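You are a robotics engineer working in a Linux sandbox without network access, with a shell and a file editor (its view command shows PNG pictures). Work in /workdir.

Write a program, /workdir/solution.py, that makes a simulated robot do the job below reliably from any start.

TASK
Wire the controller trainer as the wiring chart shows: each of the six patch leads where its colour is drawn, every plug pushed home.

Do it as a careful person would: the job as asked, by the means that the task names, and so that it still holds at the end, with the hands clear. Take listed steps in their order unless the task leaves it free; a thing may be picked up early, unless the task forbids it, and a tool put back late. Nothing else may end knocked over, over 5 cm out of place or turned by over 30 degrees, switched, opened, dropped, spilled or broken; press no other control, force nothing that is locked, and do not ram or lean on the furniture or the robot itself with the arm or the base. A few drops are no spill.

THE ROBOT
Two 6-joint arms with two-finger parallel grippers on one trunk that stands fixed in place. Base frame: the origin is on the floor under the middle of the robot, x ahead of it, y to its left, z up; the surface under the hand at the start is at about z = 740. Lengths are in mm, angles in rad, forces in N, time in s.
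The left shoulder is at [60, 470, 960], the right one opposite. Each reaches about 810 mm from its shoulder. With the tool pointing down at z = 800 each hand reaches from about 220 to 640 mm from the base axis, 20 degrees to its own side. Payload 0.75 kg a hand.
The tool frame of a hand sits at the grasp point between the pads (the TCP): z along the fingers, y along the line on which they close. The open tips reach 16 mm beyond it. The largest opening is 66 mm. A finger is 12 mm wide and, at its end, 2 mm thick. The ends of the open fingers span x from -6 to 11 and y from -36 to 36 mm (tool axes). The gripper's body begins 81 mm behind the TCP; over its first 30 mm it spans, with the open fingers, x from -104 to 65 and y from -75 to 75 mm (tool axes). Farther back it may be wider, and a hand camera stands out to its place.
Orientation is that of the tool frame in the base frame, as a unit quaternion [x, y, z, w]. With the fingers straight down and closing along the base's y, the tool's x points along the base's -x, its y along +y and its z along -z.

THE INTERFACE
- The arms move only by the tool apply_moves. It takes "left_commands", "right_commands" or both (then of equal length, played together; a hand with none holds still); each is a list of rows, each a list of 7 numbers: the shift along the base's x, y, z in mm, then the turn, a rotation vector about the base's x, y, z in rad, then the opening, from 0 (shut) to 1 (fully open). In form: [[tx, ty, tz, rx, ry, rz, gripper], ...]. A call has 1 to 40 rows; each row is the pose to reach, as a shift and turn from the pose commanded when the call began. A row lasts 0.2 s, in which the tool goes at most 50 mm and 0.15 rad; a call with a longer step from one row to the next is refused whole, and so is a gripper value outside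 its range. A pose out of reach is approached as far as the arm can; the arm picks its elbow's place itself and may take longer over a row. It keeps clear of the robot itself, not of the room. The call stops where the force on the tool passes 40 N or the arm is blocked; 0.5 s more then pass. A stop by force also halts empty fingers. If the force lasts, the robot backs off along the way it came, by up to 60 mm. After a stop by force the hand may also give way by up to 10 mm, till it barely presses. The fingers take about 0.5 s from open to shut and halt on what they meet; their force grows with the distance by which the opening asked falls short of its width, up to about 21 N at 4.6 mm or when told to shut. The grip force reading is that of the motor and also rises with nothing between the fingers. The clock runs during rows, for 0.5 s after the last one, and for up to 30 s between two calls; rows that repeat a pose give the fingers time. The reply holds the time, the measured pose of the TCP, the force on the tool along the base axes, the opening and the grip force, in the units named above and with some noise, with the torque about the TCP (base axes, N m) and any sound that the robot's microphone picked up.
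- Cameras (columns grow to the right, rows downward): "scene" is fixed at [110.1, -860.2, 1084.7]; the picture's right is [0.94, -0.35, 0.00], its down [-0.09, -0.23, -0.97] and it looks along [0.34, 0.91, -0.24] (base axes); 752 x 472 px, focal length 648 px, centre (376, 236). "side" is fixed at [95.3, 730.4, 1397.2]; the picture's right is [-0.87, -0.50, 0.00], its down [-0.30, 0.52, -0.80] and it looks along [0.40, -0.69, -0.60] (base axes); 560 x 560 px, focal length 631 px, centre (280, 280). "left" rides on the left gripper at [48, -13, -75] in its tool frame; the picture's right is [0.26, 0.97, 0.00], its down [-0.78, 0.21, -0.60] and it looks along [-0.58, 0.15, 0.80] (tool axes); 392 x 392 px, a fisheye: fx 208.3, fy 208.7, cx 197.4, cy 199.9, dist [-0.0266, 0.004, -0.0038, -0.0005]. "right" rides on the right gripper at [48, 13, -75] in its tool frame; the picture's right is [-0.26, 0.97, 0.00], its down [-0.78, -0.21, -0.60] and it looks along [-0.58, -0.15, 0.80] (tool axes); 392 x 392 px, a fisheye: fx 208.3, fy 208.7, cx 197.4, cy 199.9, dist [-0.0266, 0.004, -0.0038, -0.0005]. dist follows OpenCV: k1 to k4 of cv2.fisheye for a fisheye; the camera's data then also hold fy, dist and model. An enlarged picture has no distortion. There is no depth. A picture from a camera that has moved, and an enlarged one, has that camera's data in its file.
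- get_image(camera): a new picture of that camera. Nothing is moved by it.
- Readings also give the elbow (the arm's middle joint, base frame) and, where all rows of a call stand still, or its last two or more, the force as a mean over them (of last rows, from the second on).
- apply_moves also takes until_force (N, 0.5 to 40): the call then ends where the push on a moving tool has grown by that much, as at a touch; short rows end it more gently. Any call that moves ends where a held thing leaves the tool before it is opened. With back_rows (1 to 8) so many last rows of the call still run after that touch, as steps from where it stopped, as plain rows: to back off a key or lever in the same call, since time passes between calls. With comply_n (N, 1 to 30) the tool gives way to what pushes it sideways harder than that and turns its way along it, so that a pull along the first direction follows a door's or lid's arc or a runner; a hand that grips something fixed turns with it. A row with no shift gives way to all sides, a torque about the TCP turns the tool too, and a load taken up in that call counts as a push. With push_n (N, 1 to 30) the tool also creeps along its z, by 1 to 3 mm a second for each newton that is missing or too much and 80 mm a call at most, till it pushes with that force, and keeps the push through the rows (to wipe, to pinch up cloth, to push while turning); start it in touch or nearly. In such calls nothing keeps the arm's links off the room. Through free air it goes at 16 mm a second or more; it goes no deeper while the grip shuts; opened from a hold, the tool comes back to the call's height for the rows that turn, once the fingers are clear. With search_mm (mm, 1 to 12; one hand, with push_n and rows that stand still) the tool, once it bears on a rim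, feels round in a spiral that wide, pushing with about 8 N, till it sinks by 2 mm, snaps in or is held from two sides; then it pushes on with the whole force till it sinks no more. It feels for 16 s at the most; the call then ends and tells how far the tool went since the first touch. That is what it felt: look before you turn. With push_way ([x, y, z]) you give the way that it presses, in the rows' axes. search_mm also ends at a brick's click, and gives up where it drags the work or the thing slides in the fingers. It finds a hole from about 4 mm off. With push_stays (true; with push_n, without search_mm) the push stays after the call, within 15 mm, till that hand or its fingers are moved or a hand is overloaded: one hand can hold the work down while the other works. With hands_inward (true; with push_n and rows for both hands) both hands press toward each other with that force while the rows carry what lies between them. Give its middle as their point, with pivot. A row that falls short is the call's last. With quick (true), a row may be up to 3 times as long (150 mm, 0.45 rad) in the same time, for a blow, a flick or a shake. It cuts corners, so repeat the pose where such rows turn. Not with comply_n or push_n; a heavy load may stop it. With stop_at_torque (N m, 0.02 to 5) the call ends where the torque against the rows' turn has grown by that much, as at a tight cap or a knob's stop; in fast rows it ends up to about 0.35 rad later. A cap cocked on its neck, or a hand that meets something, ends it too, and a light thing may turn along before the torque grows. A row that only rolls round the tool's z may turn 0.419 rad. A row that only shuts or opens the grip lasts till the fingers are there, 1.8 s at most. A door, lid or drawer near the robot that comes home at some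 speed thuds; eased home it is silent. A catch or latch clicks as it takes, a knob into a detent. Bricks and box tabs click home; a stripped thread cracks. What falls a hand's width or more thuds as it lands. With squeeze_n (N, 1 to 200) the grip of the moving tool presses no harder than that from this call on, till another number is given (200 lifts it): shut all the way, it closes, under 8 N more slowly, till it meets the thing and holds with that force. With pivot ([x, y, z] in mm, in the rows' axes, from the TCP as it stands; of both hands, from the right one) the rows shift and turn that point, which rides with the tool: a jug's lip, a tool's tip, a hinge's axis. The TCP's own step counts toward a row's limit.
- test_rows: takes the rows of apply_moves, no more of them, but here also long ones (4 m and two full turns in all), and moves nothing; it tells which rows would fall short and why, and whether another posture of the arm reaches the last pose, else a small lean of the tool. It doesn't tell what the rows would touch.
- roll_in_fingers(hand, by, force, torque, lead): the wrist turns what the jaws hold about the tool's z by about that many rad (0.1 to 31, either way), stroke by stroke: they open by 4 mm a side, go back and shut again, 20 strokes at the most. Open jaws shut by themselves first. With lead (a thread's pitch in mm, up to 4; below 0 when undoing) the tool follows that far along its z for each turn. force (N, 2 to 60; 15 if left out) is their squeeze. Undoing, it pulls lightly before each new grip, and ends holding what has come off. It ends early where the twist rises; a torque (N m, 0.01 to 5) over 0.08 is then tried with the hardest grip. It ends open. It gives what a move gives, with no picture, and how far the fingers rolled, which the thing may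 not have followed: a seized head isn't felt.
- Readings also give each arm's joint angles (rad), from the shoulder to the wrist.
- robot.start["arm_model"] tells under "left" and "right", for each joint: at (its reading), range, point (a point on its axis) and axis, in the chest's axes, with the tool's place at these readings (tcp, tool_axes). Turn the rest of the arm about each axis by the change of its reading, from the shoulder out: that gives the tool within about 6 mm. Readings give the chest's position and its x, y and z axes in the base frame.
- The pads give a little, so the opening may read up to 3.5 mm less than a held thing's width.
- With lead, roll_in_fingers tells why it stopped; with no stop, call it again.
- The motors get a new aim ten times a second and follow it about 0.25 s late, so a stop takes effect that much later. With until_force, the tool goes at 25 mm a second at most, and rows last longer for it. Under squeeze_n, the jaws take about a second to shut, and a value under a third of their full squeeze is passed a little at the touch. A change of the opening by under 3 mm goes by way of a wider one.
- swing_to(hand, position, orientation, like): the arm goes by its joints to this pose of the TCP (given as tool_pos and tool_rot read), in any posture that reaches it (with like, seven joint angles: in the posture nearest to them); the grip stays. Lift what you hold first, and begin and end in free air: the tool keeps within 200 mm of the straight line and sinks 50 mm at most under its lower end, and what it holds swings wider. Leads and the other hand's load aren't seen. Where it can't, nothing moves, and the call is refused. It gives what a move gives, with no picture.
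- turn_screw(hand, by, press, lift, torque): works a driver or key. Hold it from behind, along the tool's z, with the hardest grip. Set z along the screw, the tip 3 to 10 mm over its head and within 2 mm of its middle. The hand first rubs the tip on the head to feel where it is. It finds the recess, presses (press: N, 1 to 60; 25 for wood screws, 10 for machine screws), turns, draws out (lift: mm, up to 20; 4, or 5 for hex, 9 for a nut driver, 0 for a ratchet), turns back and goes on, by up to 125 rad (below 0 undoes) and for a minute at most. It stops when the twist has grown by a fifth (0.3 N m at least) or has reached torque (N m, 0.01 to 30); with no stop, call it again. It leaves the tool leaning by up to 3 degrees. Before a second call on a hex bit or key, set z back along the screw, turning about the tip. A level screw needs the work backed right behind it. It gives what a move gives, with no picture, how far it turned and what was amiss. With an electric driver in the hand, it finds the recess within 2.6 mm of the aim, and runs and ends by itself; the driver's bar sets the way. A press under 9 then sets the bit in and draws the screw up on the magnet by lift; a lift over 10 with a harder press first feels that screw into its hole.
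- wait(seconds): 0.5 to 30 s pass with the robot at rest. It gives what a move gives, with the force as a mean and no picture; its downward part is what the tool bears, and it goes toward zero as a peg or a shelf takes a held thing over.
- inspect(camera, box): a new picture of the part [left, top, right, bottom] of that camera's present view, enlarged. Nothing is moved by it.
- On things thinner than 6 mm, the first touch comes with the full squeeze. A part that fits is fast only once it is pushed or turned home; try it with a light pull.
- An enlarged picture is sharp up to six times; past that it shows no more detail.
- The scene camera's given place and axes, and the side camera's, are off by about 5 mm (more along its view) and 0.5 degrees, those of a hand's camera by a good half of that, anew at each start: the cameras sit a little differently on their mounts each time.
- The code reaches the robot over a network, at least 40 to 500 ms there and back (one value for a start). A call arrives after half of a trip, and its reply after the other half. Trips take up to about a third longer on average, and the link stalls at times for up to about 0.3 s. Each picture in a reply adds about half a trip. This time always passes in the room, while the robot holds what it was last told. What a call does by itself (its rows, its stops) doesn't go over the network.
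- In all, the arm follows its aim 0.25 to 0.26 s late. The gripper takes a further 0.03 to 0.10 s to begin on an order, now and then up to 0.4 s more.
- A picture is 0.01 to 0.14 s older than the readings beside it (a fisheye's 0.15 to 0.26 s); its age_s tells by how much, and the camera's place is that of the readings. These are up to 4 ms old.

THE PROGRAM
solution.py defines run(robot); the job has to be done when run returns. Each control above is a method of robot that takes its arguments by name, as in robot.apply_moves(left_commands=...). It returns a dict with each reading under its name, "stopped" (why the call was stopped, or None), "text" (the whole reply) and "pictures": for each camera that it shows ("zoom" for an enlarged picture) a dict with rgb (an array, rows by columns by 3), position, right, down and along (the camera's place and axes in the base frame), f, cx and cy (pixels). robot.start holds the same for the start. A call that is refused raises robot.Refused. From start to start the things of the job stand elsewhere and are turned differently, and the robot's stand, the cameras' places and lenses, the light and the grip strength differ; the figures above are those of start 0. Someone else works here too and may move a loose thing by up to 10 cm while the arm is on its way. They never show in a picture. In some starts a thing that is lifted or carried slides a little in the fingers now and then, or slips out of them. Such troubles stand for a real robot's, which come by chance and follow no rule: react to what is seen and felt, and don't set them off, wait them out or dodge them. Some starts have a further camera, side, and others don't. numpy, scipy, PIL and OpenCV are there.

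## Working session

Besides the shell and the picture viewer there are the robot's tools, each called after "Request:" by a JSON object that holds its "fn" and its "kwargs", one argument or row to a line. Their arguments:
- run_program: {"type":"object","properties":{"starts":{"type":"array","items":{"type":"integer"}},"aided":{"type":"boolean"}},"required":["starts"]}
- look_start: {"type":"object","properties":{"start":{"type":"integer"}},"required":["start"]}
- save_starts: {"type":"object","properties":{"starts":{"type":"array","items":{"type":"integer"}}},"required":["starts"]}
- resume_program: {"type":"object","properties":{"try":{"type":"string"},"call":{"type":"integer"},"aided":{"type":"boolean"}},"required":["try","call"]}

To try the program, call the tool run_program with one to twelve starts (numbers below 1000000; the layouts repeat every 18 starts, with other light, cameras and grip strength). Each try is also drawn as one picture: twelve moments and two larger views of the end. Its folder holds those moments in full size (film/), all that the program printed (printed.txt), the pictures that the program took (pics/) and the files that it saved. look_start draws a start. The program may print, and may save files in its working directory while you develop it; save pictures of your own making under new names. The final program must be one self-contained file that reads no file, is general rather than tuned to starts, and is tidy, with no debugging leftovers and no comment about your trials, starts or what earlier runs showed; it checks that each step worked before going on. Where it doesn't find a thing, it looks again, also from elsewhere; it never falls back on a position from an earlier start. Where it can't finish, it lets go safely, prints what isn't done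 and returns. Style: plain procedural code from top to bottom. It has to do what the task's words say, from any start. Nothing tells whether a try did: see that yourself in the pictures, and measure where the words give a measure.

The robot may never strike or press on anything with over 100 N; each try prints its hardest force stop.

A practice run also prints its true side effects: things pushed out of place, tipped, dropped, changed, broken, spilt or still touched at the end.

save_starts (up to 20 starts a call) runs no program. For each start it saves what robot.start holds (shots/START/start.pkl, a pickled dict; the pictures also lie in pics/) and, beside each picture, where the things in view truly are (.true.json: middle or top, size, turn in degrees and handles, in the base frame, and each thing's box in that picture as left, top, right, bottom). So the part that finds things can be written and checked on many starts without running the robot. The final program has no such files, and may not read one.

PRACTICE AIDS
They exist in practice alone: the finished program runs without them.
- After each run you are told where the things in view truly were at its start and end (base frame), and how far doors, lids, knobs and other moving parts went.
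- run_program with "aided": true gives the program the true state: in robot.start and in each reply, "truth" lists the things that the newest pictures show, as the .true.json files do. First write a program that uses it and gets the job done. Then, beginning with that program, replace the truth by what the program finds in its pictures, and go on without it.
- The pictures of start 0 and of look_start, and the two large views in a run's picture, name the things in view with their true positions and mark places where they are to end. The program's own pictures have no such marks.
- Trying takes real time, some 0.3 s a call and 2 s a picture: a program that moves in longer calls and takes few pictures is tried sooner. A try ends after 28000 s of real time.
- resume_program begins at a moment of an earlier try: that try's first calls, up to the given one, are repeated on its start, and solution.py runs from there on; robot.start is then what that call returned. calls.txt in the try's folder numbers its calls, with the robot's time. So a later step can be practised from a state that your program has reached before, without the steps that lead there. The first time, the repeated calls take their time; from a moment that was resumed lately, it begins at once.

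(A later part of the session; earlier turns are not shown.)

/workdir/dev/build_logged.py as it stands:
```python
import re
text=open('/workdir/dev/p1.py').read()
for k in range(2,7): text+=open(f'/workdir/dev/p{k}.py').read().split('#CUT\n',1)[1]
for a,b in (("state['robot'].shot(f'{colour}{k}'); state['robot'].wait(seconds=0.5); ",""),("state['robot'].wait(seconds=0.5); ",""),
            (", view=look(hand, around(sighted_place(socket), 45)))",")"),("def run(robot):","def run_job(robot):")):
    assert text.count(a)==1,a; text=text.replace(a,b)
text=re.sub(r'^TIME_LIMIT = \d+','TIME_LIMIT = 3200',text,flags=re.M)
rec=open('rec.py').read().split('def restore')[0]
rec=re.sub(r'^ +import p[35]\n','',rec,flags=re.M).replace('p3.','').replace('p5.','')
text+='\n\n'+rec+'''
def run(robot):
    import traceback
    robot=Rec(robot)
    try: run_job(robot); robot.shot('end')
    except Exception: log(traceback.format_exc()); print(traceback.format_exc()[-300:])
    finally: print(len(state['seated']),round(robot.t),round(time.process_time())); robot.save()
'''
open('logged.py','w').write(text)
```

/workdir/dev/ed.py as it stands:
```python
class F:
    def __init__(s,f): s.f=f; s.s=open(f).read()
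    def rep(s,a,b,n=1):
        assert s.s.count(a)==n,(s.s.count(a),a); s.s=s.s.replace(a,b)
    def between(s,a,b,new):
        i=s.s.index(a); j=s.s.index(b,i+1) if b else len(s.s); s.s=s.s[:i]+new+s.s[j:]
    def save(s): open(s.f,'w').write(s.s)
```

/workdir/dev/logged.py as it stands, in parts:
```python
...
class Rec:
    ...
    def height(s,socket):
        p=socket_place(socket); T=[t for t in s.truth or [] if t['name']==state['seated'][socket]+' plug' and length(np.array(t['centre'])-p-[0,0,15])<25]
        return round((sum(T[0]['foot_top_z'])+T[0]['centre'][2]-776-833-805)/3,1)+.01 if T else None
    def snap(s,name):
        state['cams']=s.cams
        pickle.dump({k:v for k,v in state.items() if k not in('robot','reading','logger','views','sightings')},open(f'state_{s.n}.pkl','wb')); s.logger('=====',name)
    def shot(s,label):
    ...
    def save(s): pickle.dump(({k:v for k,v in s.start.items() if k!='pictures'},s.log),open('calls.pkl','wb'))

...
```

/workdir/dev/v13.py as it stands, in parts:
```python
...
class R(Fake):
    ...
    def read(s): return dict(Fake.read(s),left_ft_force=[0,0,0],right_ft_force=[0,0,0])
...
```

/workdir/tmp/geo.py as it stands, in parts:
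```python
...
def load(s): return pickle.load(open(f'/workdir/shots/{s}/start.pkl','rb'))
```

```bash
cd /workdir/dev; python - <<'E'
from ed import F
f=F('rec.py')
f.rep("not in('robot','reading','logger','views','sightings')}","not in('robot','reading','logger','views','sightings','failed','picks')}")
f.save()
E
python build_logged.py; cp logged.py /workdir/solution.py; mkdir -p /workdir/tmp/t; cd /workdir/tmp/t; python - <<'E'
import runpy,pickle,sys
sys.path.insert(0,'/workdir/dev')
g=runpy.run_path('/workdir/solution.py')
st=g['begin'].__globals__['state']
st.update(pickle.load(open('/workdir/runs/024_start62/state_1001.pkl','rb')))
print({k:type(v).__name__ for k,v in st.items()})
st['failed']=[g['Grasp'](1,2)]; st['picks']={1:[g['Grasp'](1,2)]}
class R: start={}; Refused=KeyError
r=g['Rec'](R()); r.snap('x'); print(r.height(0)); r.save(); print(open('log.txt').read())
E
grep -c . /workdir/runs/025_start8*/log.txt; grep -h -E "trainer|peck|standing" /workdir/runs/025_start*/log.txt | cut -c1-110 | head -40
```

```text
{'heard': 'str', 'stirred': 'bool', 'note': 'list', 'gap': 'dict', 'offsets': 'dict', 'friction': 'dict', 'drift': 'dict', 'panel': 'tuple', 'chart': 'tuple', 'wood': 'dict', 'cables': 'ndarray', 'loose': 'dict', 'seated': 'dict', 'loosened': 'set', 'tried': 'list', 'failed': 'list', 'pinched': 'list', 'restarted': 'list', 'lens': 'dict', 'pattern': 'ndarray', 'edge': 'float64', 'wiring': 'dict', 'cams': 'dict', 'colour': 'str', 'picks': 'dict', 'sighted': 'tuple'}
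None
[0 0s] ===== x

/workdir/runs/025_start80/log.txt:38
/workdir/runs/025_start83/log.txt:62
/workdir/runs/025_start84/log.txt:39
/workdir/runs/025_start85/log.txt:38
/workdir/runs/025_start86/log.txt:38
/workdir/runs/025_start87/log.txt:56
/workdir/runs/025_start88/log.txt:38
[47 154s] trainer [477.3  15.2 789.8]
[104 281s] peck SNAP [ -1.3   0.3 -14.4] 10.9 drift [0. 0. 0.] stray [0. 0. 0.] NOTE [-0.0, -0.3, -2.1] NOTE (
[108 285s #11] standing 2 yellow -0.25 0.67 0.75 true None NOTE (15, [0.3, 0.1, -0.3]) NOTE (0, [0.2, 0.2, -0.
    undone = wire_trainer()
  File "solution.py", line 1823, in wire_trainer
[45 143s] trainer [414.6  19.1 788.2]
[98 250s] peck SNAP [ -0.3  -0.3 -13.8] 10.9 drift [0. 0. 0.] stray [0. 0. 0.] NOTE [0.9, 0.2, -2.0] NOTE (7, 
[102 254s #11] standing 2 yellow -0.5 0.77 0.75 true None NOTE (15, [0.0, -0.2, 0.0]) NOTE (0, [0.1, -0.1, 0.0
    undone = wire_trainer()
  File "solution.py", line 1823, in wire_trainer
[46 144s] trainer [ 472.4 -132.3  790.8]
    undone = wire_trainer()
  File "solution.py", line 1823, in wire_trainer
[45 144s] trainer [401.7  26.6 790.1]
[97 260s] peck SNAP [ -0.2  -0.3 -13.6] 10.8 drift [0. 0. 0.] stray [0. 0. 0.] NOTE [-0.1, 0.1, -3.0] NOTE (7,
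[101 264s #11] standing 2 yellow 0.0 0.72 0.72 true None NOTE (15, [0.2, 0.1, -0.2]) NOTE (0, [0.2, 0.1, -0.1]
    undone = wire_trainer()
  File "solution.py", line 1823, in wire_trainer
[48 171s] trainer [470.3  67.9 789.9]
[106 320s] peck SNAP [  0.1   0.3 -14.2] 11.0 drift [0. 0. 0.] stray [0. 0. 0.] NOTE [0.3, 0.1, -2.7] NOTE (7,
[110 324s #11] standing 2 yellow -0.25 0.73 0.75 true None NOTE (15, [0.2, 0.1, -0.1]) NOTE (0, [-0.1, -0.3, -
    undone = wire_trainer()
  File "solution.py", line 1823, in wire_trainer
[44 150s] trainer [470.  -53.5 791.8]
[98 273s] peck SNAP [ -1.2   0.3 -13.7] 10.8 drift [0. 0. 0.] stray [0. 0. 0.] NOTE [0.6, 0.1, -1.3] NOTE (7, 
[102 277s #11] standing 2 yellow -0.25 0.72 0.75 true None NOTE (15, [0.3, -0.2, -1.1]) NOTE (0, [0.7, -0.2, -
    undone = wire_trainer()
  File "solution.py", line 1823, in wire_trainer
[47 161s] trainer [501.1 -92.4 789.4]
[107 316s] peck miss [-1.8 -0.4 -0.7] 10.8 drift [ 0.3 -0.2 -1.4] stray [ 0.8 -0.3 -0.9]
[118 333s] peck miss [-0.1  1.   0.8] 10.8 drift [-0.   0.   0.1] stray [ 0.1  0.5 -0.1]
[132 359s] peck SNAP [ -3.3   0.2 -13.8] 11.0 drift [-0.   0.   0.1] stray [ 0.1  0.5 -0.1] NOTE [-0.7, -0.2, 
[136 363s #17] standing 2 yellow -0.25 0.7 0.72 true None NOTE (15, [0.2, -0.8, -0.6]) NOTE (0, [0.6, -0.6, -0
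    undone = wire_trainer()
  File "solution.py", line 1823, in wire_trainer
[48 165s] trainer [ 488.1 -140.1  792.7]
[106 318s] peck SNAP [ -1.4   0.6 -14.2] 10.8 drift [0. 0. 0.] stray [0. 0. 0.] NOTE [0.3, -0.3, -1.4] NOTE (7
[110 323s #11] standing 2 yellow 0.0 0.76 0.75 true None NOTE (15, [0.5, -0.2, -0.3]) NOTE (0, [0.3, 0.0, -0.1
    undone = wire_trainer()
  File "solution.py", line 1823, in wire_trainer
```

Request:
{"fn": "run_program", "kwargs": {
  "starts": [95,96,97,101,103,105,102,90,91,106,98,104],
  "aided": false
}}

```text
start 95: the program ran to its end; ended at 2378 s after 1176 calls; force stops 1, the hardest at 50 N; side effects: none; picture: runs/026_start95/film.png
truly, at the start (base frame, mm): red patch lead middle [389.0, -412.0, 742.0]; red plug middle [489.0, -384.0, 746.0], turned -87.0 degrees; red plug middle [515.0, -426.0, 746.0], turned -87.0 degrees; blue patch lead middle [445.0, 175.0, 742.0]; blue plug middle [521.0, 245.0, 746.0], turned -60.0 degrees; blue plug middle [564.0, 220.0, 746.0], turned -60.0 degrees; black patch lead middle [449.0, -356.0, 742.0]; black plug middle [547.0, -324.0, 746.0], turned -84.0 degrees; black plug middle [576.0, -364.0, 746.0], turned -84.0 degrees; yellow patch lead middle [353.0, 28.0, 743.0]; yellow plug middle [437.0, 90.0, 746.0], turned -66.0 degrees; yellow plug middle [476.0, 60.0, 746.0], turned -67.0 degrees; green patch lead middle [392.0, 67.0, 742.0]; green plug middle [456.0, 140.0, 746.0], turned -58.0 degrees; green plug middle [511.0, 124.0, 746.0], turned -56.0 degrees; white patch lead middle [454.0, -598.0, 742.0]
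truly, at the end (base frame, mm): red patch lead middle [481.0, -29.0, 831.0]; red plug middle [448.0, -18.0, 805.0], turned 49.0 degrees; red plug middle [538.0, -37.0, 805.0], turned 24.0 degrees; blue patch lead middle [452.0, -73.0, 836.0]; blue plug middle [529.0, -78.0, 805.0], turned 18.0 degrees; blue plug middle [421.0, -141.0, 805.0], turned 144.0 degrees; black patch lead middle [478.0, -87.0, 886.0]; black plug middle [439.0, -59.0, 805.0], turned -150.0 degrees; black plug middle [511.0, -160.0, 805.0], turned -177.0 degrees; yellow patch lead middle [475.0, -152.0, 844.0]; yellow plug middle [520.0, -119.0, 805.0], turned 78.0 degrees; yellow plug middle [430.0, -100.0, 805.0], turned -123.0 degrees; green patch lead middle [494.0, -167.0, 863.0]; green plug middle [413.0, -182.0, 805.0], turned 168.0 degrees; green plug middle [493.0, -242.0, 805.0], turned -114.0 degrees; white patch lead middle [419.0, -171.0, 826.0]
All six leads are plugged in as the chart shows.
12 2378 127

start 96: the program ran to its end; ended at 2028 s after 956 calls; force stops 0; side effects: none; picture: runs/026_start96/film.png
truly, at the start (base frame, mm): red patch lead middle [424.0, -261.0, 742.0]; red plug middle [527.0, -248.0, 746.0], turned -96.0 degrees; red plug middle [546.0, -293.0, 746.0], turned -96.0 degrees; blue patch lead middle [470.0, 450.0, 742.0]; blue plug middle [573.0, 438.0, 746.0], turned -110.0 degrees; blue plug middle [581.0, 389.0, 746.0], turned -110.0 degrees; black patch lead middle [274.0, -218.0, 742.0]; black plug middle [352.0, -150.0, 746.0], turned -62.0 degrees; black plug middle [394.0, -176.0, 746.0], turned -62.0 degrees; yellow patch lead middle [331.0, 182.0, 742.0]; yellow plug middle [416.0, 242.0, 746.0], turned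 -68.0 degrees; yellow plug middle [454.0, 212.0, 746.0], turned -68.0 degrees; green patch lead middle [434.0, 354.0, 742.0]; green plug middle [531.0, 320.0, 746.0], turned -122.0 degrees; green plug middle [529.0, 271.0, 746.0], turned -122.0 degrees; white patch lead middle [411.0, -384.0, 742.0]
truly, at the end (base frame, mm): red patch lead middle [400.0, 149.0, 818.0]; red plug middle [336.0, 129.0, 805.0], turned 80.0 degrees; red plug middle [427.0, 141.0, 805.0], turned -35.0 degrees; blue patch lead middle [342.0, 76.0, 835.0]; blue plug middle [353.0, 4.0, 805.0], turned -96.0 degrees; blue plug middle [432.0, 100.0, 805.0], turned -64.0 degrees; black patch lead middle [399.0, 85.0, 884.0]; black plug middle [341.0, 87.0, 805.0], turned 124.0 degrees; black plug middle [444.0, 17.0, 805.0], turned 176.0 degrees; yellow patch lead middle [407.0, -3.0, 849.0]; yellow plug middle [438.0, 58.0, 805.0], turned -1.0 degrees; yellow plug middle [347.0, 46.0, 805.0], turned -27.0 degrees; green patch lead middle [406.0, -31.0, 838.0]; green plug middle [359.0, -38.0, 805.0], turned -171.0 degrees; green plug middle [456.0, -67.0, 805.0], turned 51.0 degrees; white patch lead middle [365.0, -23.0, 823.0]
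All six leads are plugged in as the chart shows.
12 2026 80

start 97: the program ran to its end; ended at 1622 s after 830 calls; force stops 0; side effects: none; picture: runs/026_start97/film.png
truly, at the start (base frame, mm): red patch lead middle [274.0, -164.0, 742.0]; red plug middle [376.0, -182.0, 746.0], turned -113.0 degrees; red plug middle [381.0, -231.0, 746.0], turned -113.0 degrees; blue patch lead middle [396.0, 451.0, 742.0]; blue plug middle [498.0, 480.0, 746.0], turned -86.0 degrees; blue plug middle [519.0, 441.0, 746.0], turned -86.0 degrees; black patch lead middle [462.0, -150.0, 742.0]; black plug middle [555.0, -105.0, 746.0], turned -77.0 degrees; black plug middle [588.0, -142.0, 746.0], turned -77.0 degrees; yellow patch lead middle [362.0, 255.0, 742.0]; yellow plug middle [462.0, 284.0, 746.0], turned -87.0 degrees; yellow plug middle [488.0, 242.0, 746.0], turned -87.0 degrees; green patch lead middle [450.0, 379.0, 743.0]; green plug middle [547.0, 344.0, 746.0], turned -122.0 degrees; green plug middle [544.0, 294.0, 746.0], turned -123.0 degrees; white patch lead middle [431.0, -280.0, 742.0]
truly, at the end (base frame, mm): red patch lead middle [447.0, 177.0, 827.0]; red plug middle [405.0, 169.0, 805.0], turned 80.0 degrees; red plug middle [496.0, 181.0, 805.0], turned -9.0 degrees; blue patch lead middle [477.0, 68.0, 830.0]; blue plug middle [502.0, 140.0, 805.0], turned -6.0 degrees; blue plug middle [421.0, 44.0, 805.0], turned 15.0 degrees; black patch lead middle [484.0, 127.0, 851.0]; black plug middle [411.0, 128.0, 805.0], turned 106.0 degrees; black plug middle [513.0, 56.0, 805.0], turned 160.0 degrees; yellow patch lead middle [481.0, 42.0, 826.0]; yellow plug middle [507.0, 98.0, 805.0], turned 99.0 degrees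; yellow plug middle [416.0, 86.0, 805.0], turned -21.0 degrees; green patch lead middle [484.0, -48.0, 828.0]; green plug middle [427.0, 3.0, 805.0], turned 152.0 degrees; green plug middle [524.0, -27.0, 805.0], turned -10.0 degrees; white patch lead middle [435.0, 22.0, 823.0]
All six leads are plugged in as the chart shows.
12 1622 75

start 101: the program ran to its end; ended at 2462 s after 1373 calls; force stops 0; side effects: none; picture: runs/026_start101/film.png
truly, at the start (base frame, mm): red patch lead middle [523.0, -421.0, 742.0]; red plug middle [597.0, -352.0, 746.0], turned -54.0 degrees; red plug middle [641.0, -373.0, 746.0], turned -54.0 degrees; blue patch lead middle [413.0, 346.0, 743.0]; blue plug middle [517.0, 349.0, 746.0], turned -101.0 degrees; blue plug middle [533.0, 303.0, 746.0], turned -101.0 degrees; black patch lead middle [319.0, -279.0, 742.0]; black plug middle [421.0, -261.0, 746.0], turned -93.0 degrees; black plug middle [443.0, -305.0, 746.0], turned -93.0 degrees; yellow patch lead middle [319.0, 86.0, 742.0]; yellow plug middle [409.0, 136.0, 746.0], turned -74.0 degrees; yellow plug middle [444.0, 101.0, 746.0], turned -74.0 degrees; green patch lead middle [491.0, 289.0, 742.0]; green plug middle [586.0, 248.0, 746.0], turned -126.0 degrees; green plug middle [580.0, 199.0, 746.0], turned -126.0 degrees; white patch lead middle [485.0, -508.0, 742.0]
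truly, at the end (base frame, mm): red patch lead middle [482.0, 3.0, 821.0]; red plug middle [452.0, 8.0, 805.0], turned 150.0 degrees; red plug middle [544.0, 7.0, 805.0], turned 24.0 degrees; blue patch lead middle [482.0, -115.0, 830.0]; blue plug middle [544.0, -35.0, 805.0], turned 25.0 degrees; blue plug middle [451.0, -118.0, 805.0], turned 147.0 degrees; black patch lead middle [453.0, -102.0, 837.0]; black plug middle [452.0, -35.0, 805.0], turned -138.0 degrees; black plug middle [543.0, -119.0, 805.0], turned 173.0 degrees; yellow patch lead middle [515.0, -125.0, 822.0]; yellow plug middle [543.0, -77.0, 805.0], turned 50.0 degrees; yellow plug middle [452.0, -77.0, 805.0], turned 55.0 degrees; green patch lead middle [519.0, -204.0, 820.0]; green plug middle [451.0, -160.0, 808.0], turned 134.0 degrees; green plug middle [543.0, -203.0, 805.0], turned -3.0 degrees; white patch lead middle [452.0, -157.0, 822.0]
All six leads are plugged in as the chart shows.
12 2462 109

start 103: the program ran to its end; ended at 1903 s after 832 calls; force stops 0; side effects: none; picture: runs/026_start103/film.png
truly, at the start (base frame, mm): red patch lead middle [338.0, -246.0, 742.0]; red plug middle [440.0, -233.0, 746.0], turned -95.0 degrees; red plug middle [460.0, -278.0, 746.0], turned -95.0 degrees; blue patch lead middle [320.0, 406.0, 742.0]; blue plug middle [423.0, 400.0, 746.0], turned -106.0 degrees; blue plug middle [434.0, 352.0, 746.0], turned -106.0 degrees; black patch lead middle [410.0, -198.0, 742.0]; black plug middle [502.0, -162.0, 746.0], turned -71.0 degrees; black plug middle [538.0, -195.0, 746.0], turned -71.0 degrees; yellow patch lead middle [460.0, 198.0, 742.0]; yellow plug middle [555.0, 237.0, 746.0], turned -78.0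 degrees; yellow plug middle [588.0, 196.0, 746.0], turned -89.0 degrees; green patch lead middle [518.0, 270.0, 742.0]; green plug middle [614.0, 308.0, 746.0], turned -80.0 degrees; green plug middle [644.0, 269.0, 746.0], turned -81.0 degrees; white patch lead middle [408.0, -349.0, 742.0]
truly, at the end (base frame, mm): red patch lead middle [490.0, 116.0, 822.0]; red plug middle [428.0, 122.0, 805.0], turned 36.0 degrees; red plug middle [520.0, 133.0, 805.0], turned -2.0 degrees; blue patch lead middle [445.0, 44.0, 834.0]; blue plug middle [525.0, 91.0, 805.0], turned 7.0 degrees; blue plug middle [443.0, -3.0, 805.0], turned 3.0 degrees; black patch lead middle [436.0, 14.0, 826.0]; black plug middle [433.0, 80.0, 805.0], turned -77.0 degrees; black plug middle [535.0, 8.0, 805.0], turned 164.0 degrees; yellow patch lead middle [497.0, -4.0, 824.0]; yellow plug middle [530.0, 49.0, 805.0], turned 18.0 degrees; yellow plug middle [438.0, 38.0, 805.0], turned -37.0 degrees; green patch lead middle [514.0, -80.0, 824.0]; green plug middle [545.0, -76.0, 805.0], turned -18.0 degrees; green plug middle [448.0, -45.0, 804.0], turned 8.0 degrees; white patch lead middle [458.0, -35.0, 822.0]
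All six leads are plugged in as the chart shows.
12 1902 83

start 105: the program ran to its end; ended at 1431 s after 726 calls; force stops 0; side effects: none; picture: runs/026_start105/film.png
truly, at the start (base frame, mm): red patch lead middle [362.0, -274.0, 742.0]; red plug middle [462.0, -248.0, 746.0], turned -89.0 degrees; red plug middle [487.0, -291.0, 746.0], turned -89.0 degrees; blue patch lead middle [487.0, 447.0, 742.0]; blue plug middle [589.0, 424.0, 746.0], turned -115.0 degrees; blue plug middle [592.0, 375.0, 746.0], turned -115.0 degrees; black patch lead middle [381.0, -150.0, 742.0]; black plug middle [484.0, -160.0, 746.0], turned -109.0 degrees; black plug middle [493.0, -209.0, 746.0], turned -109.0 degrees; yellow patch lead middle [461.0, 196.0, 742.0]; yellow plug middle [565.0, 201.0, 746.0], turned -100.0 degrees; yellow plug middle [581.0, 154.0, 746.0], turned -100.0 degrees; green patch lead middle [293.0, 219.0, 742.0]; green plug middle [360.0, 297.0, 746.0], turned -54.0 degrees; green plug middle [405.0, 276.0, 746.0], turned -54.0 degrees; white patch lead middle [393.0, -401.0, 742.0]
truly, at the end (base frame, mm): red patch lead middle [432.0, 123.0, 831.0]; red plug middle [381.0, 133.0, 805.0], turned 64.0 degrees; red plug middle [472.0, 122.0, 805.0], turned -4.0 degrees; blue patch lead middle [448.0, 2.0, 841.0]; blue plug middle [467.0, 80.0, 805.0], turned -8.0 degrees; blue plug middle [366.0, 8.0, 805.0], turned -45.0 degrees; black patch lead middle [429.0, 58.0, 856.0]; black plug middle [376.0, 92.0, 805.0], turned 97.0 degrees; black plug middle [457.0, -3.0, 805.0], turned 176.0 degrees; yellow patch lead middle [415.0, -8.0, 826.0]; yellow plug middle [462.0, 39.0, 805.0], turned 2.0 degrees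; yellow plug middle [371.0, 50.0, 804.0], turned -69.0 degrees; green patch lead middle [450.0, -27.0, 859.0]; green plug middle [446.0, -87.0, 805.0], turned -159.0 degrees; green plug middle [360.0, -33.0, 805.0], turned -3.0 degrees; white patch lead middle [369.0, -13.0, 827.0]
All six leads are plugged in as the chart shows.
12 1430 71

start 102: the program ran to its end; ended at 1802 s after 833 calls; force stops 0; side effects: none; picture: runs/026_start102/film.png
truly, at the start (base frame, mm): red patch lead middle [436.0, -433.0, 742.0]; red plug middle [537.0, -408.0, 746.0], turned -89.0 degrees; red plug middle [562.0, -451.0, 746.0], turned -89.0 degrees; blue patch lead middle [418.0, 176.0, 742.0]; blue plug middle [512.0, 218.0, 746.0], turned -79.0 degrees; blue plug middle [544.0, 181.0, 746.0], turned -79.0 degrees; black patch lead middle [357.0, -384.0, 742.0]; black plug middle [448.0, -334.0, 746.0], turned -74.0 degrees; black plug middle [483.0, -369.0, 746.0], turned -74.0 degrees; yellow patch lead middle [334.0, -8.0, 743.0]; yellow plug middle [408.0, 65.0, 746.0], turned -59.0 degrees; yellow plug middle [451.0, 40.0, 746.0], turned -61.0 degrees; green patch lead middle [442.0, 36.0, 742.0]; green plug middle [531.0, 88.0, 746.0], turned -73.0 degrees; green plug middle [567.0, 54.0, 746.0], turned -73.0 degrees; white patch lead middle [455.0, -573.0, 742.0]
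truly, at the end (base frame, mm): red patch lead middle [473.0, -43.0, 830.0]; red plug middle [447.0, -29.0, 805.0], turned 54.0 degrees; red plug middle [539.0, -34.0, 805.0], turned 28.0 degrees; blue patch lead middle [515.0, -129.0, 893.0]; blue plug middle [537.0, -75.0, 805.0], turned 30.0 degrees; blue plug middle [440.0, -155.0, 805.0], turned 16.0 degrees; black patch lead middle [514.0, -97.0, 857.0]; black plug middle [445.0, -71.0, 805.0], turned 118.0 degrees; black plug middle [532.0, -160.0, 805.0], turned -178.0 degrees; yellow patch lead middle [494.0, -165.0, 837.0]; yellow plug middle [534.0, -118.0, 805.0], turned 177.0 degrees; yellow plug middle [443.0, -113.0, 805.0], turned -71.0 degrees; green patch lead middle [459.0, -232.0, 818.0]; green plug middle [438.0, -197.0, 805.0], turned 177.0 degrees; green plug middle [528.0, -243.0, 805.0], turned -169.0 degrees; white patch lead middle [448.0, -180.0, 828.0]
All six leads are plugged in as the chart shows.
12 1801 85

start 90: the program ran to its end; ended at 1524 s after 796 calls; force stops 1, the hardest at 46 N; side effects: none; picture: runs/026_start90/film.png
truly, at the start (base frame, mm): red patch lead middle [368.0, -323.0, 742.0]; red plug middle [447.0, -251.0, 746.0], turned -59.0 degrees; red plug middle [483.0, -277.0, 746.0], turned -61.0 degrees; blue patch lead middle [468.0, 337.0, 742.0]; blue plug middle [566.0, 371.0, 746.0], turned -84.0 degrees; blue plug middle [594.0, 331.0, 746.0], turned -84.0 degrees; black patch lead middle [422.0, -151.0, 742.0]; black plug middle [524.0, -172.0, 746.0], turned -116.0 degrees; black plug middle [527.0, -221.0, 746.0], turned -116.0 degrees; yellow patch lead middle [334.0, 186.0, 742.0]; yellow plug middle [427.0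, 233.0, 746.0], turned -76.0 degrees; yellow plug middle [460.0, 197.0, 746.0], turned -76.0 degrees; green patch lead middle [411.0, 262.0, 742.0]; green plug middle [510.0, 279.0, 746.0], turned -86.0 degrees; green plug middle [537.0, 238.0, 746.0], turned -86.0 degrees; white patch lead middle [401.0, -366.0, 757.0]
truly, at the end (base frame, mm): red patch lead middle [502.0, 117.0, 832.0]; red plug middle [509.0, 124.0, 805.0], turned 2.0 degrees; red plug middle [418.0, 115.0, 805.0], turned -89.0 degrees; blue patch lead middle [472.0, 21.0, 827.0]; blue plug middle [513.0, 82.0, 805.0], turned 11.0 degrees; blue plug middle [430.0, -10.0, 805.0], turned -81.0 degrees; black patch lead middle [441.0, 3.0, 835.0]; black plug middle [422.0, 73.0, 805.0], turned 128.0 degrees; black plug middle [521.0, -2.0, 805.0], turned 165.0 degrees; yellow patch lead middle [452.0, -22.0, 825.0]; yellow plug middle [426.0, 32.0, 805.0], turned 29.0 degrees; yellow plug middle [517.0, 40.0, 805.0], turned 84.0 degrees; green patch lead middle [464.0, -72.0, 819.0]; green plug middle [433.0, -52.0, 805.0], turned -34.0 degrees; green plug middle [529.0, -85.0, 805.0], turned 171.0 degrees; white patch lead middle [447.0, -63.0, 823.0]
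All six leads are plugged in as the chart shows.
12 1524 79

start 91: the program ran to its end; ended at 3292 s after 1771 calls; force stops 8, the hardest at 55 N; side effects: trainer was pushed out of place; picture: runs/026_start91/film.png
truly, at the start (base frame, mm): red patch lead middle [302.0, -269.0, 743.0]; red plug middle [400.0, -234.0, 746.0], turned -82.0 degrees; red plug middle [428.0, -273.0, 746.0], turned -85.0 degrees; blue patch lead middle [437.0, 350.0, 742.0]; blue plug middle [526.0, 373.0, 746.0], turned -67.0 degrees; blue plug middle [565.0, 343.0, 746.0], turned -67.0 degrees; black patch lead middle [379.0, -157.0, 742.0]; black plug middle [482.0, -168.0, 746.0], turned -109.0 degrees; black plug middle [491.0, -216.0, 746.0], turned -109.0 degrees; yellow patch lead middle [271.0, 228.0, 742.0]; yellow plug middle [375.0, 236.0, 746.0], turned -98.0 degrees; yellow plug middle [392.0, 190.0, 746.0], turned -98.0 degrees; green patch lead middle [308.0, 327.0, 742.0]; green plug middle [411.0, 332.0, 746.0], turned -100.0 degrees; green plug middle [427.0, 286.0, 746.0], turned -100.0 degrees; white patch lead middle [352.0, -321.0, 743.0]
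truly, at the end (base frame, mm): red patch lead middle [333.0, 233.0, 820.0]; red plug middle [240.0, 123.0, 761.0], turned -14.0 degrees; red plug middle [344.0, 285.0, 812.0], turned 81.0 degrees; blue patch lead middle [372.0, 264.0, 811.0]; blue plug middle [430.0, 234.0, 805.0], turned -31.0 degrees; blue plug middle [317.0, 284.0, 805.0], turned -53.0 degrees; black patch lead middle [411.0, 261.0, 813.0]; black plug middle [393.0, 318.0, 805.0], turned -154.0 degrees; black plug middle [353.0, 200.0, 805.0], turned 98.0 degrees; yellow patch lead middle [327.0, 224.0, 824.0]; yellow plug middle [392.0, 217.0, 805.0], turned 27.0 degrees; yellow plug middle [355.0, 301.0, 805.0], turned -116.0 degrees; green patch lead middle [347.0, -234.0, 753.0]; green plug middle [502.0, -237.0, 746.0], turned 90.0 degrees; green plug middle [264.0, -135.0, 746.0], turned -108.0 degrees; white patch lead middle [320.0, 269.0, 824.0]
Not done: no red plug is surely home in socket 1; no red plug is surely home in socket 7; no blue plug is surely home in socket 2; no blue plug is surely home in socket 10; no yellow plug is surely home in socket 3; no yellow plug is surely home in socket 9; no black plug is surely home in socket 4; no black plug is surely home in socket 8; no white plug is surely home in socket 5; no white plug is surely home in socket 12; no green plug is surely home in socket 6; no green plug is surely home in socket 11; the finished wiring could not be checked by eye
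8 3291 235

start 106: the program ran to its end; ended at 1694 s after 813 calls; force stops 0; side effects: none; picture: runs/026_start106/film.png
truly, at the start (base frame, mm): red patch lead middle [495.0, -239.0, 742.0]; red plug middle [582.0, -185.0, 746.0], turned -71.0 degrees; red plug middle [619.0, -217.0, 746.0], turned -71.0 degrees; blue patch lead middle [511.0, 306.0, 747.0]; blue plug middle [574.0, 386.0, 746.0], turned -54.0 degrees; blue plug middle [619.0, 366.0, 746.0], turned -54.0 degrees; black patch lead middle [382.0, -132.0, 742.0]; black plug middle [487.0, -134.0, 746.0], turned -106.0 degrees; black plug middle [498.0, -182.0, 746.0], turned -106.0 degrees; yellow patch lead middle [345.0, 194.0, 742.0]; yellow plug middle [438.0, 240.0, 746.0], turned -76.0 degrees; yellow plug middle [471.0, 204.0, 746.0], turned -76.0 degrees; green patch lead middle [402.0, 338.0, 742.0]; green plug middle [505.0, 333.0, 746.0], turned -106.0 degrees; green plug middle [516.0, 285.0, 746.0], turned -106.0 degrees; white patch lead middle [448.0, -416.0, 742.0]
truly, at the end (base frame, mm): red patch lead middle [417.0, 132.0, 824.0]; red plug middle [363.0, 138.0, 805.0], turned 70.0 degrees; red plug middle [455.0, 138.0, 805.0], turned 157.0 degrees; blue patch lead middle [425.0, 46.0, 821.0]; blue plug middle [455.0, 96.0, 805.0], turned 166.0 degrees; blue plug middle [362.0, 12.0, 805.0], turned 113.0 degrees; black patch lead middle [378.0, 21.0, 831.0]; black plug middle [362.0, 96.0, 805.0], turned -137.0 degrees; black plug middle [454.0, 12.0, 805.0], turned -180.0 degrees; yellow patch lead middle [425.0, 3.0, 824.0]; yellow plug middle [454.0, 54.0, 805.0], turned 97.0 degrees; yellow plug middle [363.0, 54.0, 805.0], turned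 -27.0 degrees; green patch lead middle [437.0, -8.0, 867.0]; green plug middle [362.0, -30.0, 805.0], turned -133.0 degrees; green plug middle [454.0, -72.0, 805.0], turned 15.0 degrees; white patch lead middle [365.0, -14.0, 831.0]
All six leads are plugged in as the chart shows.
12 1693 81

start 98: the program ran to its end; ended at 2230 s after 1105 calls; force stops 1, the hardest at 40 N; side effects: none; picture: runs/026_start98/film.png
truly, at the start (base frame, mm): red patch lead middle [442.0, -402.0, 744.0]; red plug middle [522.0, -337.0, 746.0], turned -62.0 degrees; red plug middle [565.0, -367.0, 746.0], turned -66.0 degrees; blue patch lead middle [348.0, 333.0, 742.0]; blue plug middle [451.0, 347.0, 746.0], turned -95.0 degrees; blue plug middle [471.0, 302.0, 746.0], turned -95.0 degrees; black patch lead middle [286.0, -350.0, 742.0]; black plug middle [360.0, -278.0, 746.0], turned -58.0 degrees; black plug middle [403.0, -302.0, 746.0], turned -58.0 degrees; yellow patch lead middle [341.0, 118.0, 742.0]; yellow plug middle [442.0, 142.0, 746.0], turned -89.0 degrees; yellow plug middle [466.0, 100.0, 746.0], turned -89.0 degrees; green patch lead middle [456.0, 192.0, 742.0]; green plug middle [548.0, 238.0, 746.0], turned -76.0 degrees; green plug middle [582.0, 202.0, 746.0], turned -76.0 degrees; white patch lead middle [464.0, -408.0, 743.0]
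truly, at the end (base frame, mm): red patch lead middle [429.0, 4.0, 829.0]; red plug middle [421.0, 40.0, 805.0], turned 29.0 degrees; red plug middle [513.0, 40.0, 805.0], turned 41.0 degrees; blue patch lead middle [437.0, -1.0, 831.0]; blue plug middle [513.0, -2.0, 805.0], turned 10.0 degrees; blue plug middle [422.0, -86.0, 805.0], turned -99.0 degrees; black patch lead middle [466.0, -88.0, 828.0]; black plug middle [422.0, -2.0, 805.0], turned 130.0 degrees; black plug middle [514.0, -86.0, 805.0], turned 166.0 degrees; yellow patch lead middle [474.0, -21.0, 823.0]; yellow plug middle [422.0, -44.0, 805.0], turned -43.0 degrees; yellow plug middle [514.0, -44.0, 805.0], turned 68.0 degrees; green patch lead middle [511.0, -182.0, 834.0]; green plug middle [514.0, -170.0, 805.0], turned -174.0 degrees; green plug middle [422.0, -128.0, 805.0], turned 49.0 degrees; white patch lead middle [432.0, -102.0, 829.0]
All six leads are plugged in as the chart shows.
12 2229 113

start 104: the program ran to its end; ended at 1812 s after 914 calls; force stops 0; side effects: none; picture: runs/026_start104/film.png
truly, at the start (base frame, mm): red patch lead middle [491.0, -372.0, 744.0]; red plug middle [565.0, -301.0, 746.0], turned -61.0 degrees; red plug middle [607.0, -327.0, 746.0], turned -61.0 degrees; blue patch lead middle [278.0, 325.0, 742.0]; blue plug middle [378.0, 352.0, 746.0], turned -88.0 degrees; blue plug middle [404.0, 309.0, 746.0], turned -88.0 degrees; black patch lead middle [364.0, -353.0, 742.0]; black plug middle [457.0, -308.0, 746.0], turned -77.0 degrees; black plug middle [490.0, -344.0, 746.0], turned -77.0 degrees; yellow patch lead middle [415.0, 82.0, 742.0]; yellow plug middle [509.0, 125.0, 746.0], turned -78.0 degrees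; yellow plug middle [541.0, 88.0, 746.0], turned -78.0 degrees; green patch lead middle [454.0, 166.0, 742.0]; green plug middle [526.0, 241.0, 746.0], turned -57.0 degrees; green plug middle [570.0, 218.0, 746.0], turned -57.0 degrees; white patch lead middle [267.0, -480.0, 742.0]
truly, at the end (base frame, mm): red patch lead middle [439.0, -8.0, 828.0]; red plug middle [487.0, 15.0, 805.0], turned -172.0 degrees; red plug middle [395.0, 14.0, 805.0], turned -76.0 degrees; blue patch lead middle [402.0, -33.0, 838.0]; blue plug middle [487.0, -27.0, 805.0], turned 10.0 degrees; blue plug middle [396.0, -112.0, 805.0], turned -100.0 degrees; black patch lead middle [440.0, -121.0, 824.0]; black plug middle [395.0, -28.0, 805.0], turned 142.0 degrees; black plug middle [488.0, -111.0, 805.0], turned -159.0 degrees; yellow patch lead middle [444.0, -123.0, 834.0]; yellow plug middle [488.0, -69.0, 805.0], turned 19.0 degrees; yellow plug middle [396.0, -70.0, 805.0], turned -64.0 degrees; green patch lead middle [480.0, -140.0, 876.0]; green plug middle [489.0, -195.0, 805.0], turned 21.0 degrees; green plug middle [397.0, -154.0, 805.0], turned -45.0 degrees; white patch lead middle [401.0, -139.0, 830.0]
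All six leads are plugged in as the chart shows.
12 1812 88
```

```bash
cd /workdir/dev; cat brief.py; grep -n "=====" ../runs/026_start91/log.txt | tr '\n' ';' | cut -c1-2500; echo; grep -n -E "STOPPED|tracked|TAUT|doubt" ../runs/026_start91/log.txt | cut -c1-170 | head -40
```

```text
import re,sys,glob
for f in sorted(glob.glob(f'/workdir/runs/{sys.argv[1]}/log.txt')):
    print('==',f.split('/')[-2]); cur=[]; t0=0
    for l in open(f):
        m=re.match(r'\[(\d+) (\d+)s(?: #(\d+))?\] (\w+|=====)(.*)',l)
        if not m: cur.append(l.strip()[:100]); continue
        n,t,k,w,rest=m.groups(); rest=re.sub(r'\s+',' ',rest).replace('[ ','[').strip()
        if w=='plan':
            x=rest.split('}')[1].split(); cur.append(f"P{rest.split()[1]}(c{x[0]} s{x[1]} {x[2][0]})")
        elif w=='move':
            v=re.findall(r'-?\d+\.?\d*',rest); cur.append('M'+(f"{rest[0]}{float(v[0]):.0f}>{float(v[4]):.0f},{float(v[5]):.0f}@{float(v[7]):.0f}" if v else '-'))
        elif w=='confirm':
            x=rest.split(); p=float(rest.split('pitch ')[1].split()[0]); cur.append(('x'+k if float(x[1])<=.65 else 'c'+(f'{p:.0f}' if abs(p)>8 else '')))
        elif w=='tracked':
            v=list(map(float,re.findall(r'-?\d+\.?\d*',rest)))
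            if abs(v[0])+abs(v[1])>4 or v[-1]<.39 or v[-2]<3: cur.append(f'T({v[0]:.0f},{v[1]:.0f},{v[5]:.0f}deg,{v[-2]},{v[-1]})')
        elif w=='peck': cur.append('k'+rest.split()[0])
        elif w=='grip': cur.append('G'+rest.split()[0])
        elif w=='down':
            v=list(map(float,re.findall(r'-?\d+\.?\d*',rest)))
            if sum(a*a for a in v[:3])>16: cur.append(f'DOWN{v[:3]}'.replace(' ',''))
        elif w=='push': cur.append('SNAP' if 'snap' in rest else 'z'+re.findall(r'-?\d+\.?\d*',rest)[3].split('.')[0])
        elif w=='STOPPED' and 'sank' not in rest and 'felt' not in rest and 'search' not in rest: cur.append('!'+n+rest.split('): ')[-1][:22].replace(' ','_'))
        elif w=='laid' and float(rest.split()[0])<9: cur.append('LAID-EMPTY')
        elif w in('lost','none','regrasp','shifted','doubt','Traceback','sweep','unplug','tug'): cur.append(w+rest[:25])
        elif w=='=====':
            s=' '.join(cur); s=re.sub(r'(x\d+)( x\d+)+( x\d+)',lambda m:m.group(1)+'..'+m.group(3).strip(),s)
            print(f' {n} +{int(t)-t0}s {rest}: {s}'[:230]); cur=[]; t0=int(t)
        if 'joint path' in rest: cur.append('JP')
    if cur: print('  ',' '.join(cur)[:600])
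4:[70 205s] ===== surveyed;73:[169 343s] ===== yellow 0 1;83:[189 384s] ===== yellow 1 1;105:[227 445s] ===== yellow 2 2;133:[279 532s] ===== black 0 3;142:[296 568s] ===== black 1 3;162:[333 624s] ===== black 2 4;173:[356 680s] ===== blue 0 4;192:[395 738s] ===== blue 1 5;214:[433 799s] ===== blue 2 6;225:[454 841s] ===== white 0 6;248:[497 906s] ===== white 1 7;267:[535 965s] ===== white 2 8;277:[561 1036s] ===== red 0 8;286:[576 1070s] ===== red 1 8;297:[598 1125s] ===== red 2 8;341:[699 1315s] ===== red 3 8;373:[790 1482s] ===== red 4 8;391:[864 1646s] ===== red 5 8;462:[1016 1913s] ===== red 6 8;480:[1046 1961s] ===== red 7 8;497:[1076 2017s] ===== red 8 8;562:[1201 2223s] ===== red 9 8;613:[1312 2406s] ===== red 10 8;624:[1329 2433s] ===== red 11 8;683:[1451 2635s] ===== red 12 8;726:[1531 2770s] ===== red 13 8;738:[1562 2847s] ===== green 0 8;750:[1584 2892s] ===== green 1 8;762:[1605 2936s] ===== green 2 8;773:[1622 2973s] ===== green 3 8;785:[1640 3012s] ===== green 4 8;798:[1666 3072s] ===== green 5 8;813:[1696 3137s] ===== green 6 8;843:[1744 3224s] ===== green 7 8;

74:[171 349s #33] tracked [-0.1  0.7  0.1] [ 0.  -0.1 -0.2] 8.1 0.94
106:[230 454s #47] tracked [ 0.1 -0.6  0.2] [-0.1 -0.4  0. ] 6.2 0.92
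163:[335 631s #75] tracked [-0.3  0.4  0.4] [-0.5 -0.3 -0.1] 7.4 0.78
215:[435 806s #101] tracked [ 0.6 -0.5 -0. ] [0.1 0.  0.1] 6.2 0.83
268:[537 973s #129] tracked [ 0.3 -0.   2.6] [-1.2 -0.7  0.1] 4.1 0.67
287:[578 1076s #138] tracked [-0.3  0.8 -0.4] [-0.3 -0.  -0.1] 7.1 0.75
298:[600 1130s #143] tracked [-25.8 -82.  307.3] [ 0.8 -0.9  5.8] 0.0 0.0
299:[602 1132s #144] tracked [-48.6 -10.1 267.3] [-51.2 -15.   -9.1] 0.4 0.2
300:[604 1135s #145] tracked [ 15.6 192.7   5.3] [  5.5   1.9 -23.7] 1.3 0.18
339:[697 1311s] STOPPED stopped in row 5 (left hand): the force on the tool passed its limit at 55 N (the readings are from after the stop); the commanded pose is now the
342:[701 1320s #178] tracked [ -2.3 -52.  342.1] [-54.6 -11.3  18.5] 0.0 0.29
343:[703 1323s #179] tracked [  6.2 223.8  61.3] [ -2.9  45.5 -23.8] 0.7 0.2
344:[705 1326s #180] tracked [  9.5 225.4   4.6] [ 13.8  -8.5 -10.9] 1.2 0.26
374:[792 1487s #204] tracked [-31.4 -34.1 292.5] [-51.9 -16.9  11.3] 0.0 0.22
375:[794 1489s #205] tracked [-132.7  213.5    0. ] [0.  0.  4.6] 0.0 0.48
376:[796 1492s #206] tracked [ 15.2 194.5   0.6] [  1.1   9.3 -20.5] 1.5 0.22
392:[866 1653s #215] tracked [-24.3  -9.5 208.6] [-36.8  -8.4   7. ] 0.4 0.18
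393:[868 1655s #216] tracked [ -3.8 214.4  50.4] [-15.1  29.8 -23.3] 0.5 0.15
394:[870 1658s #217] tracked [ 16.  192.6   6. ] [  0.5   2.9 -22.7] 1.4 0.21
463:[1018 1918s #256] tracked [ 10.1  -9.3 243.6] [-48.4  -0.9   1.9] 0.5 0.34
464:[1020 1921s #257] tracked [-112.2  112.     0. ] [ 0.   0.  -2.3] 0.0 0.27
465:[1022 1923s #258] tracked [-114.6  113.4    0. ] [0. 0. 0.] 0.0 0.26
477:[1045 1958s] STOPPED stopped in row 3 (left hand): the force on the tool passed its limit at 50 N (the readings are from after the stop); the commanded pose is now th
481:[1048 1966s #269] tracked [ 29.  -19.5 334. ] [-54.9 -18.8  -0.3] 0.1 0.3
482:[1050 1968s #270] tracked [-114.3   59.4    0. ] [ 0.  0. -0.] 0.0 0.25
483:[1052 1970s #271] tracked [-116.1   27.4    0. ] [0. 0. 0.] 0.0 0.24
494:[1074 2014s] STOPPED stopped in row 5 (left hand): the force on the tool passed its limit at 47 N (the readings are from after the stop); the commanded pose is now th
498:[1078 2021s #282] tracked [ 35.2 -86.2 293.6] [-0.1 -0.  -6.9] 0.0 0.0
499:[1080 2024s #283] tracked [-114.2   43.4    0. ] [ 0.  0. -0.] 0.0 0.26
500:[1082 2026s #284] tracked [-116.1   27.4    0. ] [0. 0. 0.] 0.0 0.24
532:[1141 2125s] STOPPED stopped in row 3 (left hand): the force on the tool passed its limit at 40 N (the readings are from after the stop); the commanded pose is now th
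563:[1203 2228s #313] tracked [ 23.3  -6.9 265.2] [-51.6  -1.2   4.8] 0.4 0.32
564:[1205 2230s #314] tracked [ 58.5  75.9 169.4] [-2.4  3.1  9.6] 0.2 0.09
565:[1207 2233s #315] tracked [-60.  -33.2 355.4] [-61.9 -17.    1.5] 0.0 0.46
614:[1314 2410s #339] tracked [ 15.   -8.5 237.7] [-45.   -2.3   7.2] 0.7 0.28
615:[1316 2412s #340] tracked [ 58.8  27.8 226.5] [-49.5 -12.8   3.2] 0.3 0.06
616:[1318 2415s #341] tracked [-53.3 -32.  360.1] [-62.3 -16.7   3.5] 0.0 0.41
621:[1327 2430s] STOPPED stopped in row 5 (left hand): the force on the tool passed its limit at 52 N (the readings are from after the stop); the commanded pose is now th
625:[1331 2438s #346] tracked [ 46.2   4.9 270.8] [-50.8  -5.2  -3. ] 0.5 0.25
626:[1333 2440s #347] tracked [-116.3   59.4    0. ] [ 0.  0. -0.] 0.0 0.25
```

```bash
cd /workdir/dev; grep -n -E "standing|unplugged|bearing|=====|peck|doubt|tracked" ../runs/026_start101/log.txt | cut -c1-130 | tail -62
```

```text
399:[787 1390s #187] standing 11 white 1.0 0.66 0.75 true None NOTE (15, [0.2, -0.2, -0.1]) NOTE (0, [0.3, 0.0, -0.4])
400:[788 1393s] ===== white 3 8
404:[797 1407s #190] standing 4 white 2.5 0.62 0.28 true None
405:[801 1412s] unplugged pop 11.0 NOTE (np.float64(-12.0), [0.6, 0.2, 2.4]) NOTE (np.float64(-13.555555555555555), [5.3, 4.4, 22.
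408:[804 1415s] bearing right 4 0.8 87.0 [-17.6   4.    0. ]
422:[827 1448s] peck SNAP [ -1.8  -0.2 -15.9] 11.0 drift [ 0.2  0.1 -1.1] stray [0. 0. 0.] NOTE [0.8, -1.0, -0.8] NOTE (7, [-1.2, 
423:[831 1452s #198] standing 4 white 1.0 0.76 0.38 true None NOTE (15, [0.1, 0.1, -0.9]) NOTE (0, [0.0, 0.2, -1.1])
424:[832 1455s] ===== white 4 8
425:[834 1462s #199] tracked [0.1 0.2 0.8] [-0.1  0.4  0.1] 6.2 0.78
426:[836 1464s #200] tracked [-0.7 -0.4  0.2] [-0.   0.7  0. ] 5.8 0.79
435:[855 1515s] ===== red 0 8
436:[857 1519s #205] tracked [ 0.4 -0.5  1.2] [-1.  -0.7 -0. ] 6.2 0.82
446:[880 1576s] ===== red 1 8
447:[884 1592s #210] tracked [0.2 0.5 4. ] [-2.1 -0.1 -0. ] 4.8 0.76
456:[902 1628s] bearing left 0 0.5 -69.0 [0. 0. 0.]
465:[919 1654s] peck SNAP [ -1.6  -0.3 -15.4] 11.0 drift [0. 0. 0.] stray [0. 0. 0.] NOTE [1.5, -0.3, -1.6] NOTE (7, [-1.6, 2.5, -
466:[923 1658s #221] standing 0 red 0.0 0.69 0.75 true None NOTE (15, [0.0, -0.7, -0.7]) NOTE (0, [0.1, -1.0, -0.4])
467:[924 1661s] ===== red 2 9
475:[938 1687s] bearing left 6 0.4 -92.0 [0. 0. 0.]
489:[956 1713s] peck miss [0.4 0.8 0.5] 11.0 drift [-0.2  0.1  1.2] stray [-0.3  0.6  0.5]
496:[965 1723s] peck miss [ 0.9  1.  -0.4] 11.0 drift [-0.   0.   0.2] stray [-0.5  0.8  0.7]
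502:[973 1732s] peck miss [ 1.  -0.3 -0. ] 11.0 drift [ 0.  -0.  -0.2] stray [-0.6  0.   0.8]
510:[983 1743s] peck miss [ 0.8  1.8 -0.3] 11.0 drift [-0.  0.  0.] stray [-0.5  1.2  0.7]
517:[992 1753s] peck miss [-0.4  0.9 -0.3] 11.0 drift [ 0.2 -0.1 -1.1] stray [ 0.   0.7 -0. ]
520:[996 1758s] bearing left 6 0.7 -18.0 [0. 0. 0.]
531:[1011 1779s] peck miss [ 0.9 -0.3  0.2] 11.0 drift [-0.1  0.1  0.6] stray [-0.3 -0.3  0.4]
537:[1019 1788s] peck miss [-0.6 -0.3 -0.4] 11.0 drift [-0.1  0.1  0.6] stray [-0.1 -0.4  0.1]
544:[1028 1798s] peck miss [ 1.5 -1.  -0. ] 11.0 drift [-0.1  0.1  0.6] stray [-0.8 -0.9  1. ]
555:[1041 1814s] peck miss [ 0.4 -0.8 -0.4] 11.0 drift [ 0.  -0.  -0.1] stray [-0.3 -0.6  0.3]
563:[1051 1825s] peck miss [ 0.4 -0.   0.2] 11.0 drift [-0.2  0.1  0.8] stray [-0.2 -0.4  0.3]
566:[1057 1845s] ===== red 3 9
567:[1061 1859s #266] tracked [ 0.1 -0.1  2.3] [-1.5 -0.7 -0. ] 4.9 0.73
575:[1077 1896s] bearing left 6 0.2 -92.0 [0. 0. 0.]
587:[1093 1918s] peck miss [ 0.8  0.2 -1.6] 11.6 drift [ 0.6 -0.3 -3.3] stray [-0.5  0.2  0.6]
595:[1103 1930s] peck miss [1.7 2.8 0.6] 11.6 drift [ 0.3 -0.2 -1.9] stray [-0.8  1.6  1. ]
600:[1115 1946s] peck SNAP [ -1.5   1.  -13.4] 11.6 drift [ 0.3 -0.2 -1.9] stray [-0.8  1.6  1. ] NOTE [1.0, -0.1, -0.3] NOTE (10,
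601:[1119 1950s #282] standing 6 red -0.5 0.73 0.75 true None NOTE (15, [0.1, -0.2, -0.3]) NOTE (0, [0.3, -0.3, -0.2])
602:[1120 1952s] ===== red 4 10
603:[1123 1963s #283] tracked [0.1 0.7 1.5] [-0.9  0.4  0. ] 5.6 0.65
612:[1143 2005s] ===== green 0 10
623:[1165 2053s] ===== green 1 10
624:[1167 2057s #292] tracked [-0.2 -0.3  1.8] [-1.1  0.5  0. ] 5.2 0.65
637:[1217 2178s] ===== green 2 10
638:[1219 2183s #300] tracked [-0.1 -0.1  2. ] [-1.3  0.3  0. ] 5.1 0.65
647:[1236 2211s] bearing right 5 0.2 87.0 [0. 0. 0.]
655:[1251 2235s] peck SNAP [ -1.5   0.7 -13.2] 11.0 drift [ 0.2  0.1 -1.1] stray [0. 0. 0.] NOTE [-0.1, -0.0, -2.8] NOTE (7, [-0.5
656:[1255 2238s #311] standing 5 green 0.5 0.73 0.78 true None NOTE (15, [0.1, -0.1, 0.0]) NOTE (0, [0.4, 0.1, -0.2])
657:[1256 2241s] ===== green 3 11
666:[1275 2292s] ===== green 4 11
675:[1292 2326s] ===== green 5 11
683:[1307 2355s] bearing right 10 1.1 -5.0 [0. 0. 0.]
695:[1326 2385s] peck SNAP [ -1.   -0.3 -13.5] 11.0 drift [ 0.2  0.1 -1.1] stray [0. 0. 0.] NOTE [1.2, 0.3, -0.8] NOTE (7, [-1.6, 
696:[1330 2388s #327] standing 10 green 0.25 0.63 0.12 true None NOTE (15, [0.7, -0.3, -0.7]) NOTE (0, [0.5, 0.1, -0.9])
697:[1331 2391s] ===== green 6 12
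701:[1340 2404s #330] standing 10 green 2.25 0.53 0.16 true None
702:[1352 2418s] unplugged  11.0 NOTE (np.float64(-12.0), [0.0, 0.3, 0.1]) NOTE (np.float64(-13.555555555555555), [0.1, 0.4, 0.3])
703:[1354 2422s] ===== green 7 12
704:[1356 2428s #331] tracked [0.1 0.5 1.2] [-0.5  0.5 -0.1] 6.5 0.62
708:[1365 2444s #334] standing 10 green 4.25 0.45 0.41 true None
709:[1366 2447s] ===== green 8 12
710:[1368 2454s #335] tracked [ 0.5 -0.5  2.4] [0.  2.3 0. ] 5.0 0.73
711:[1370 2458s #336] tracked [0.3 1.  0.5] [-0.9 -0.3  0.1] 7.1 0.61
```

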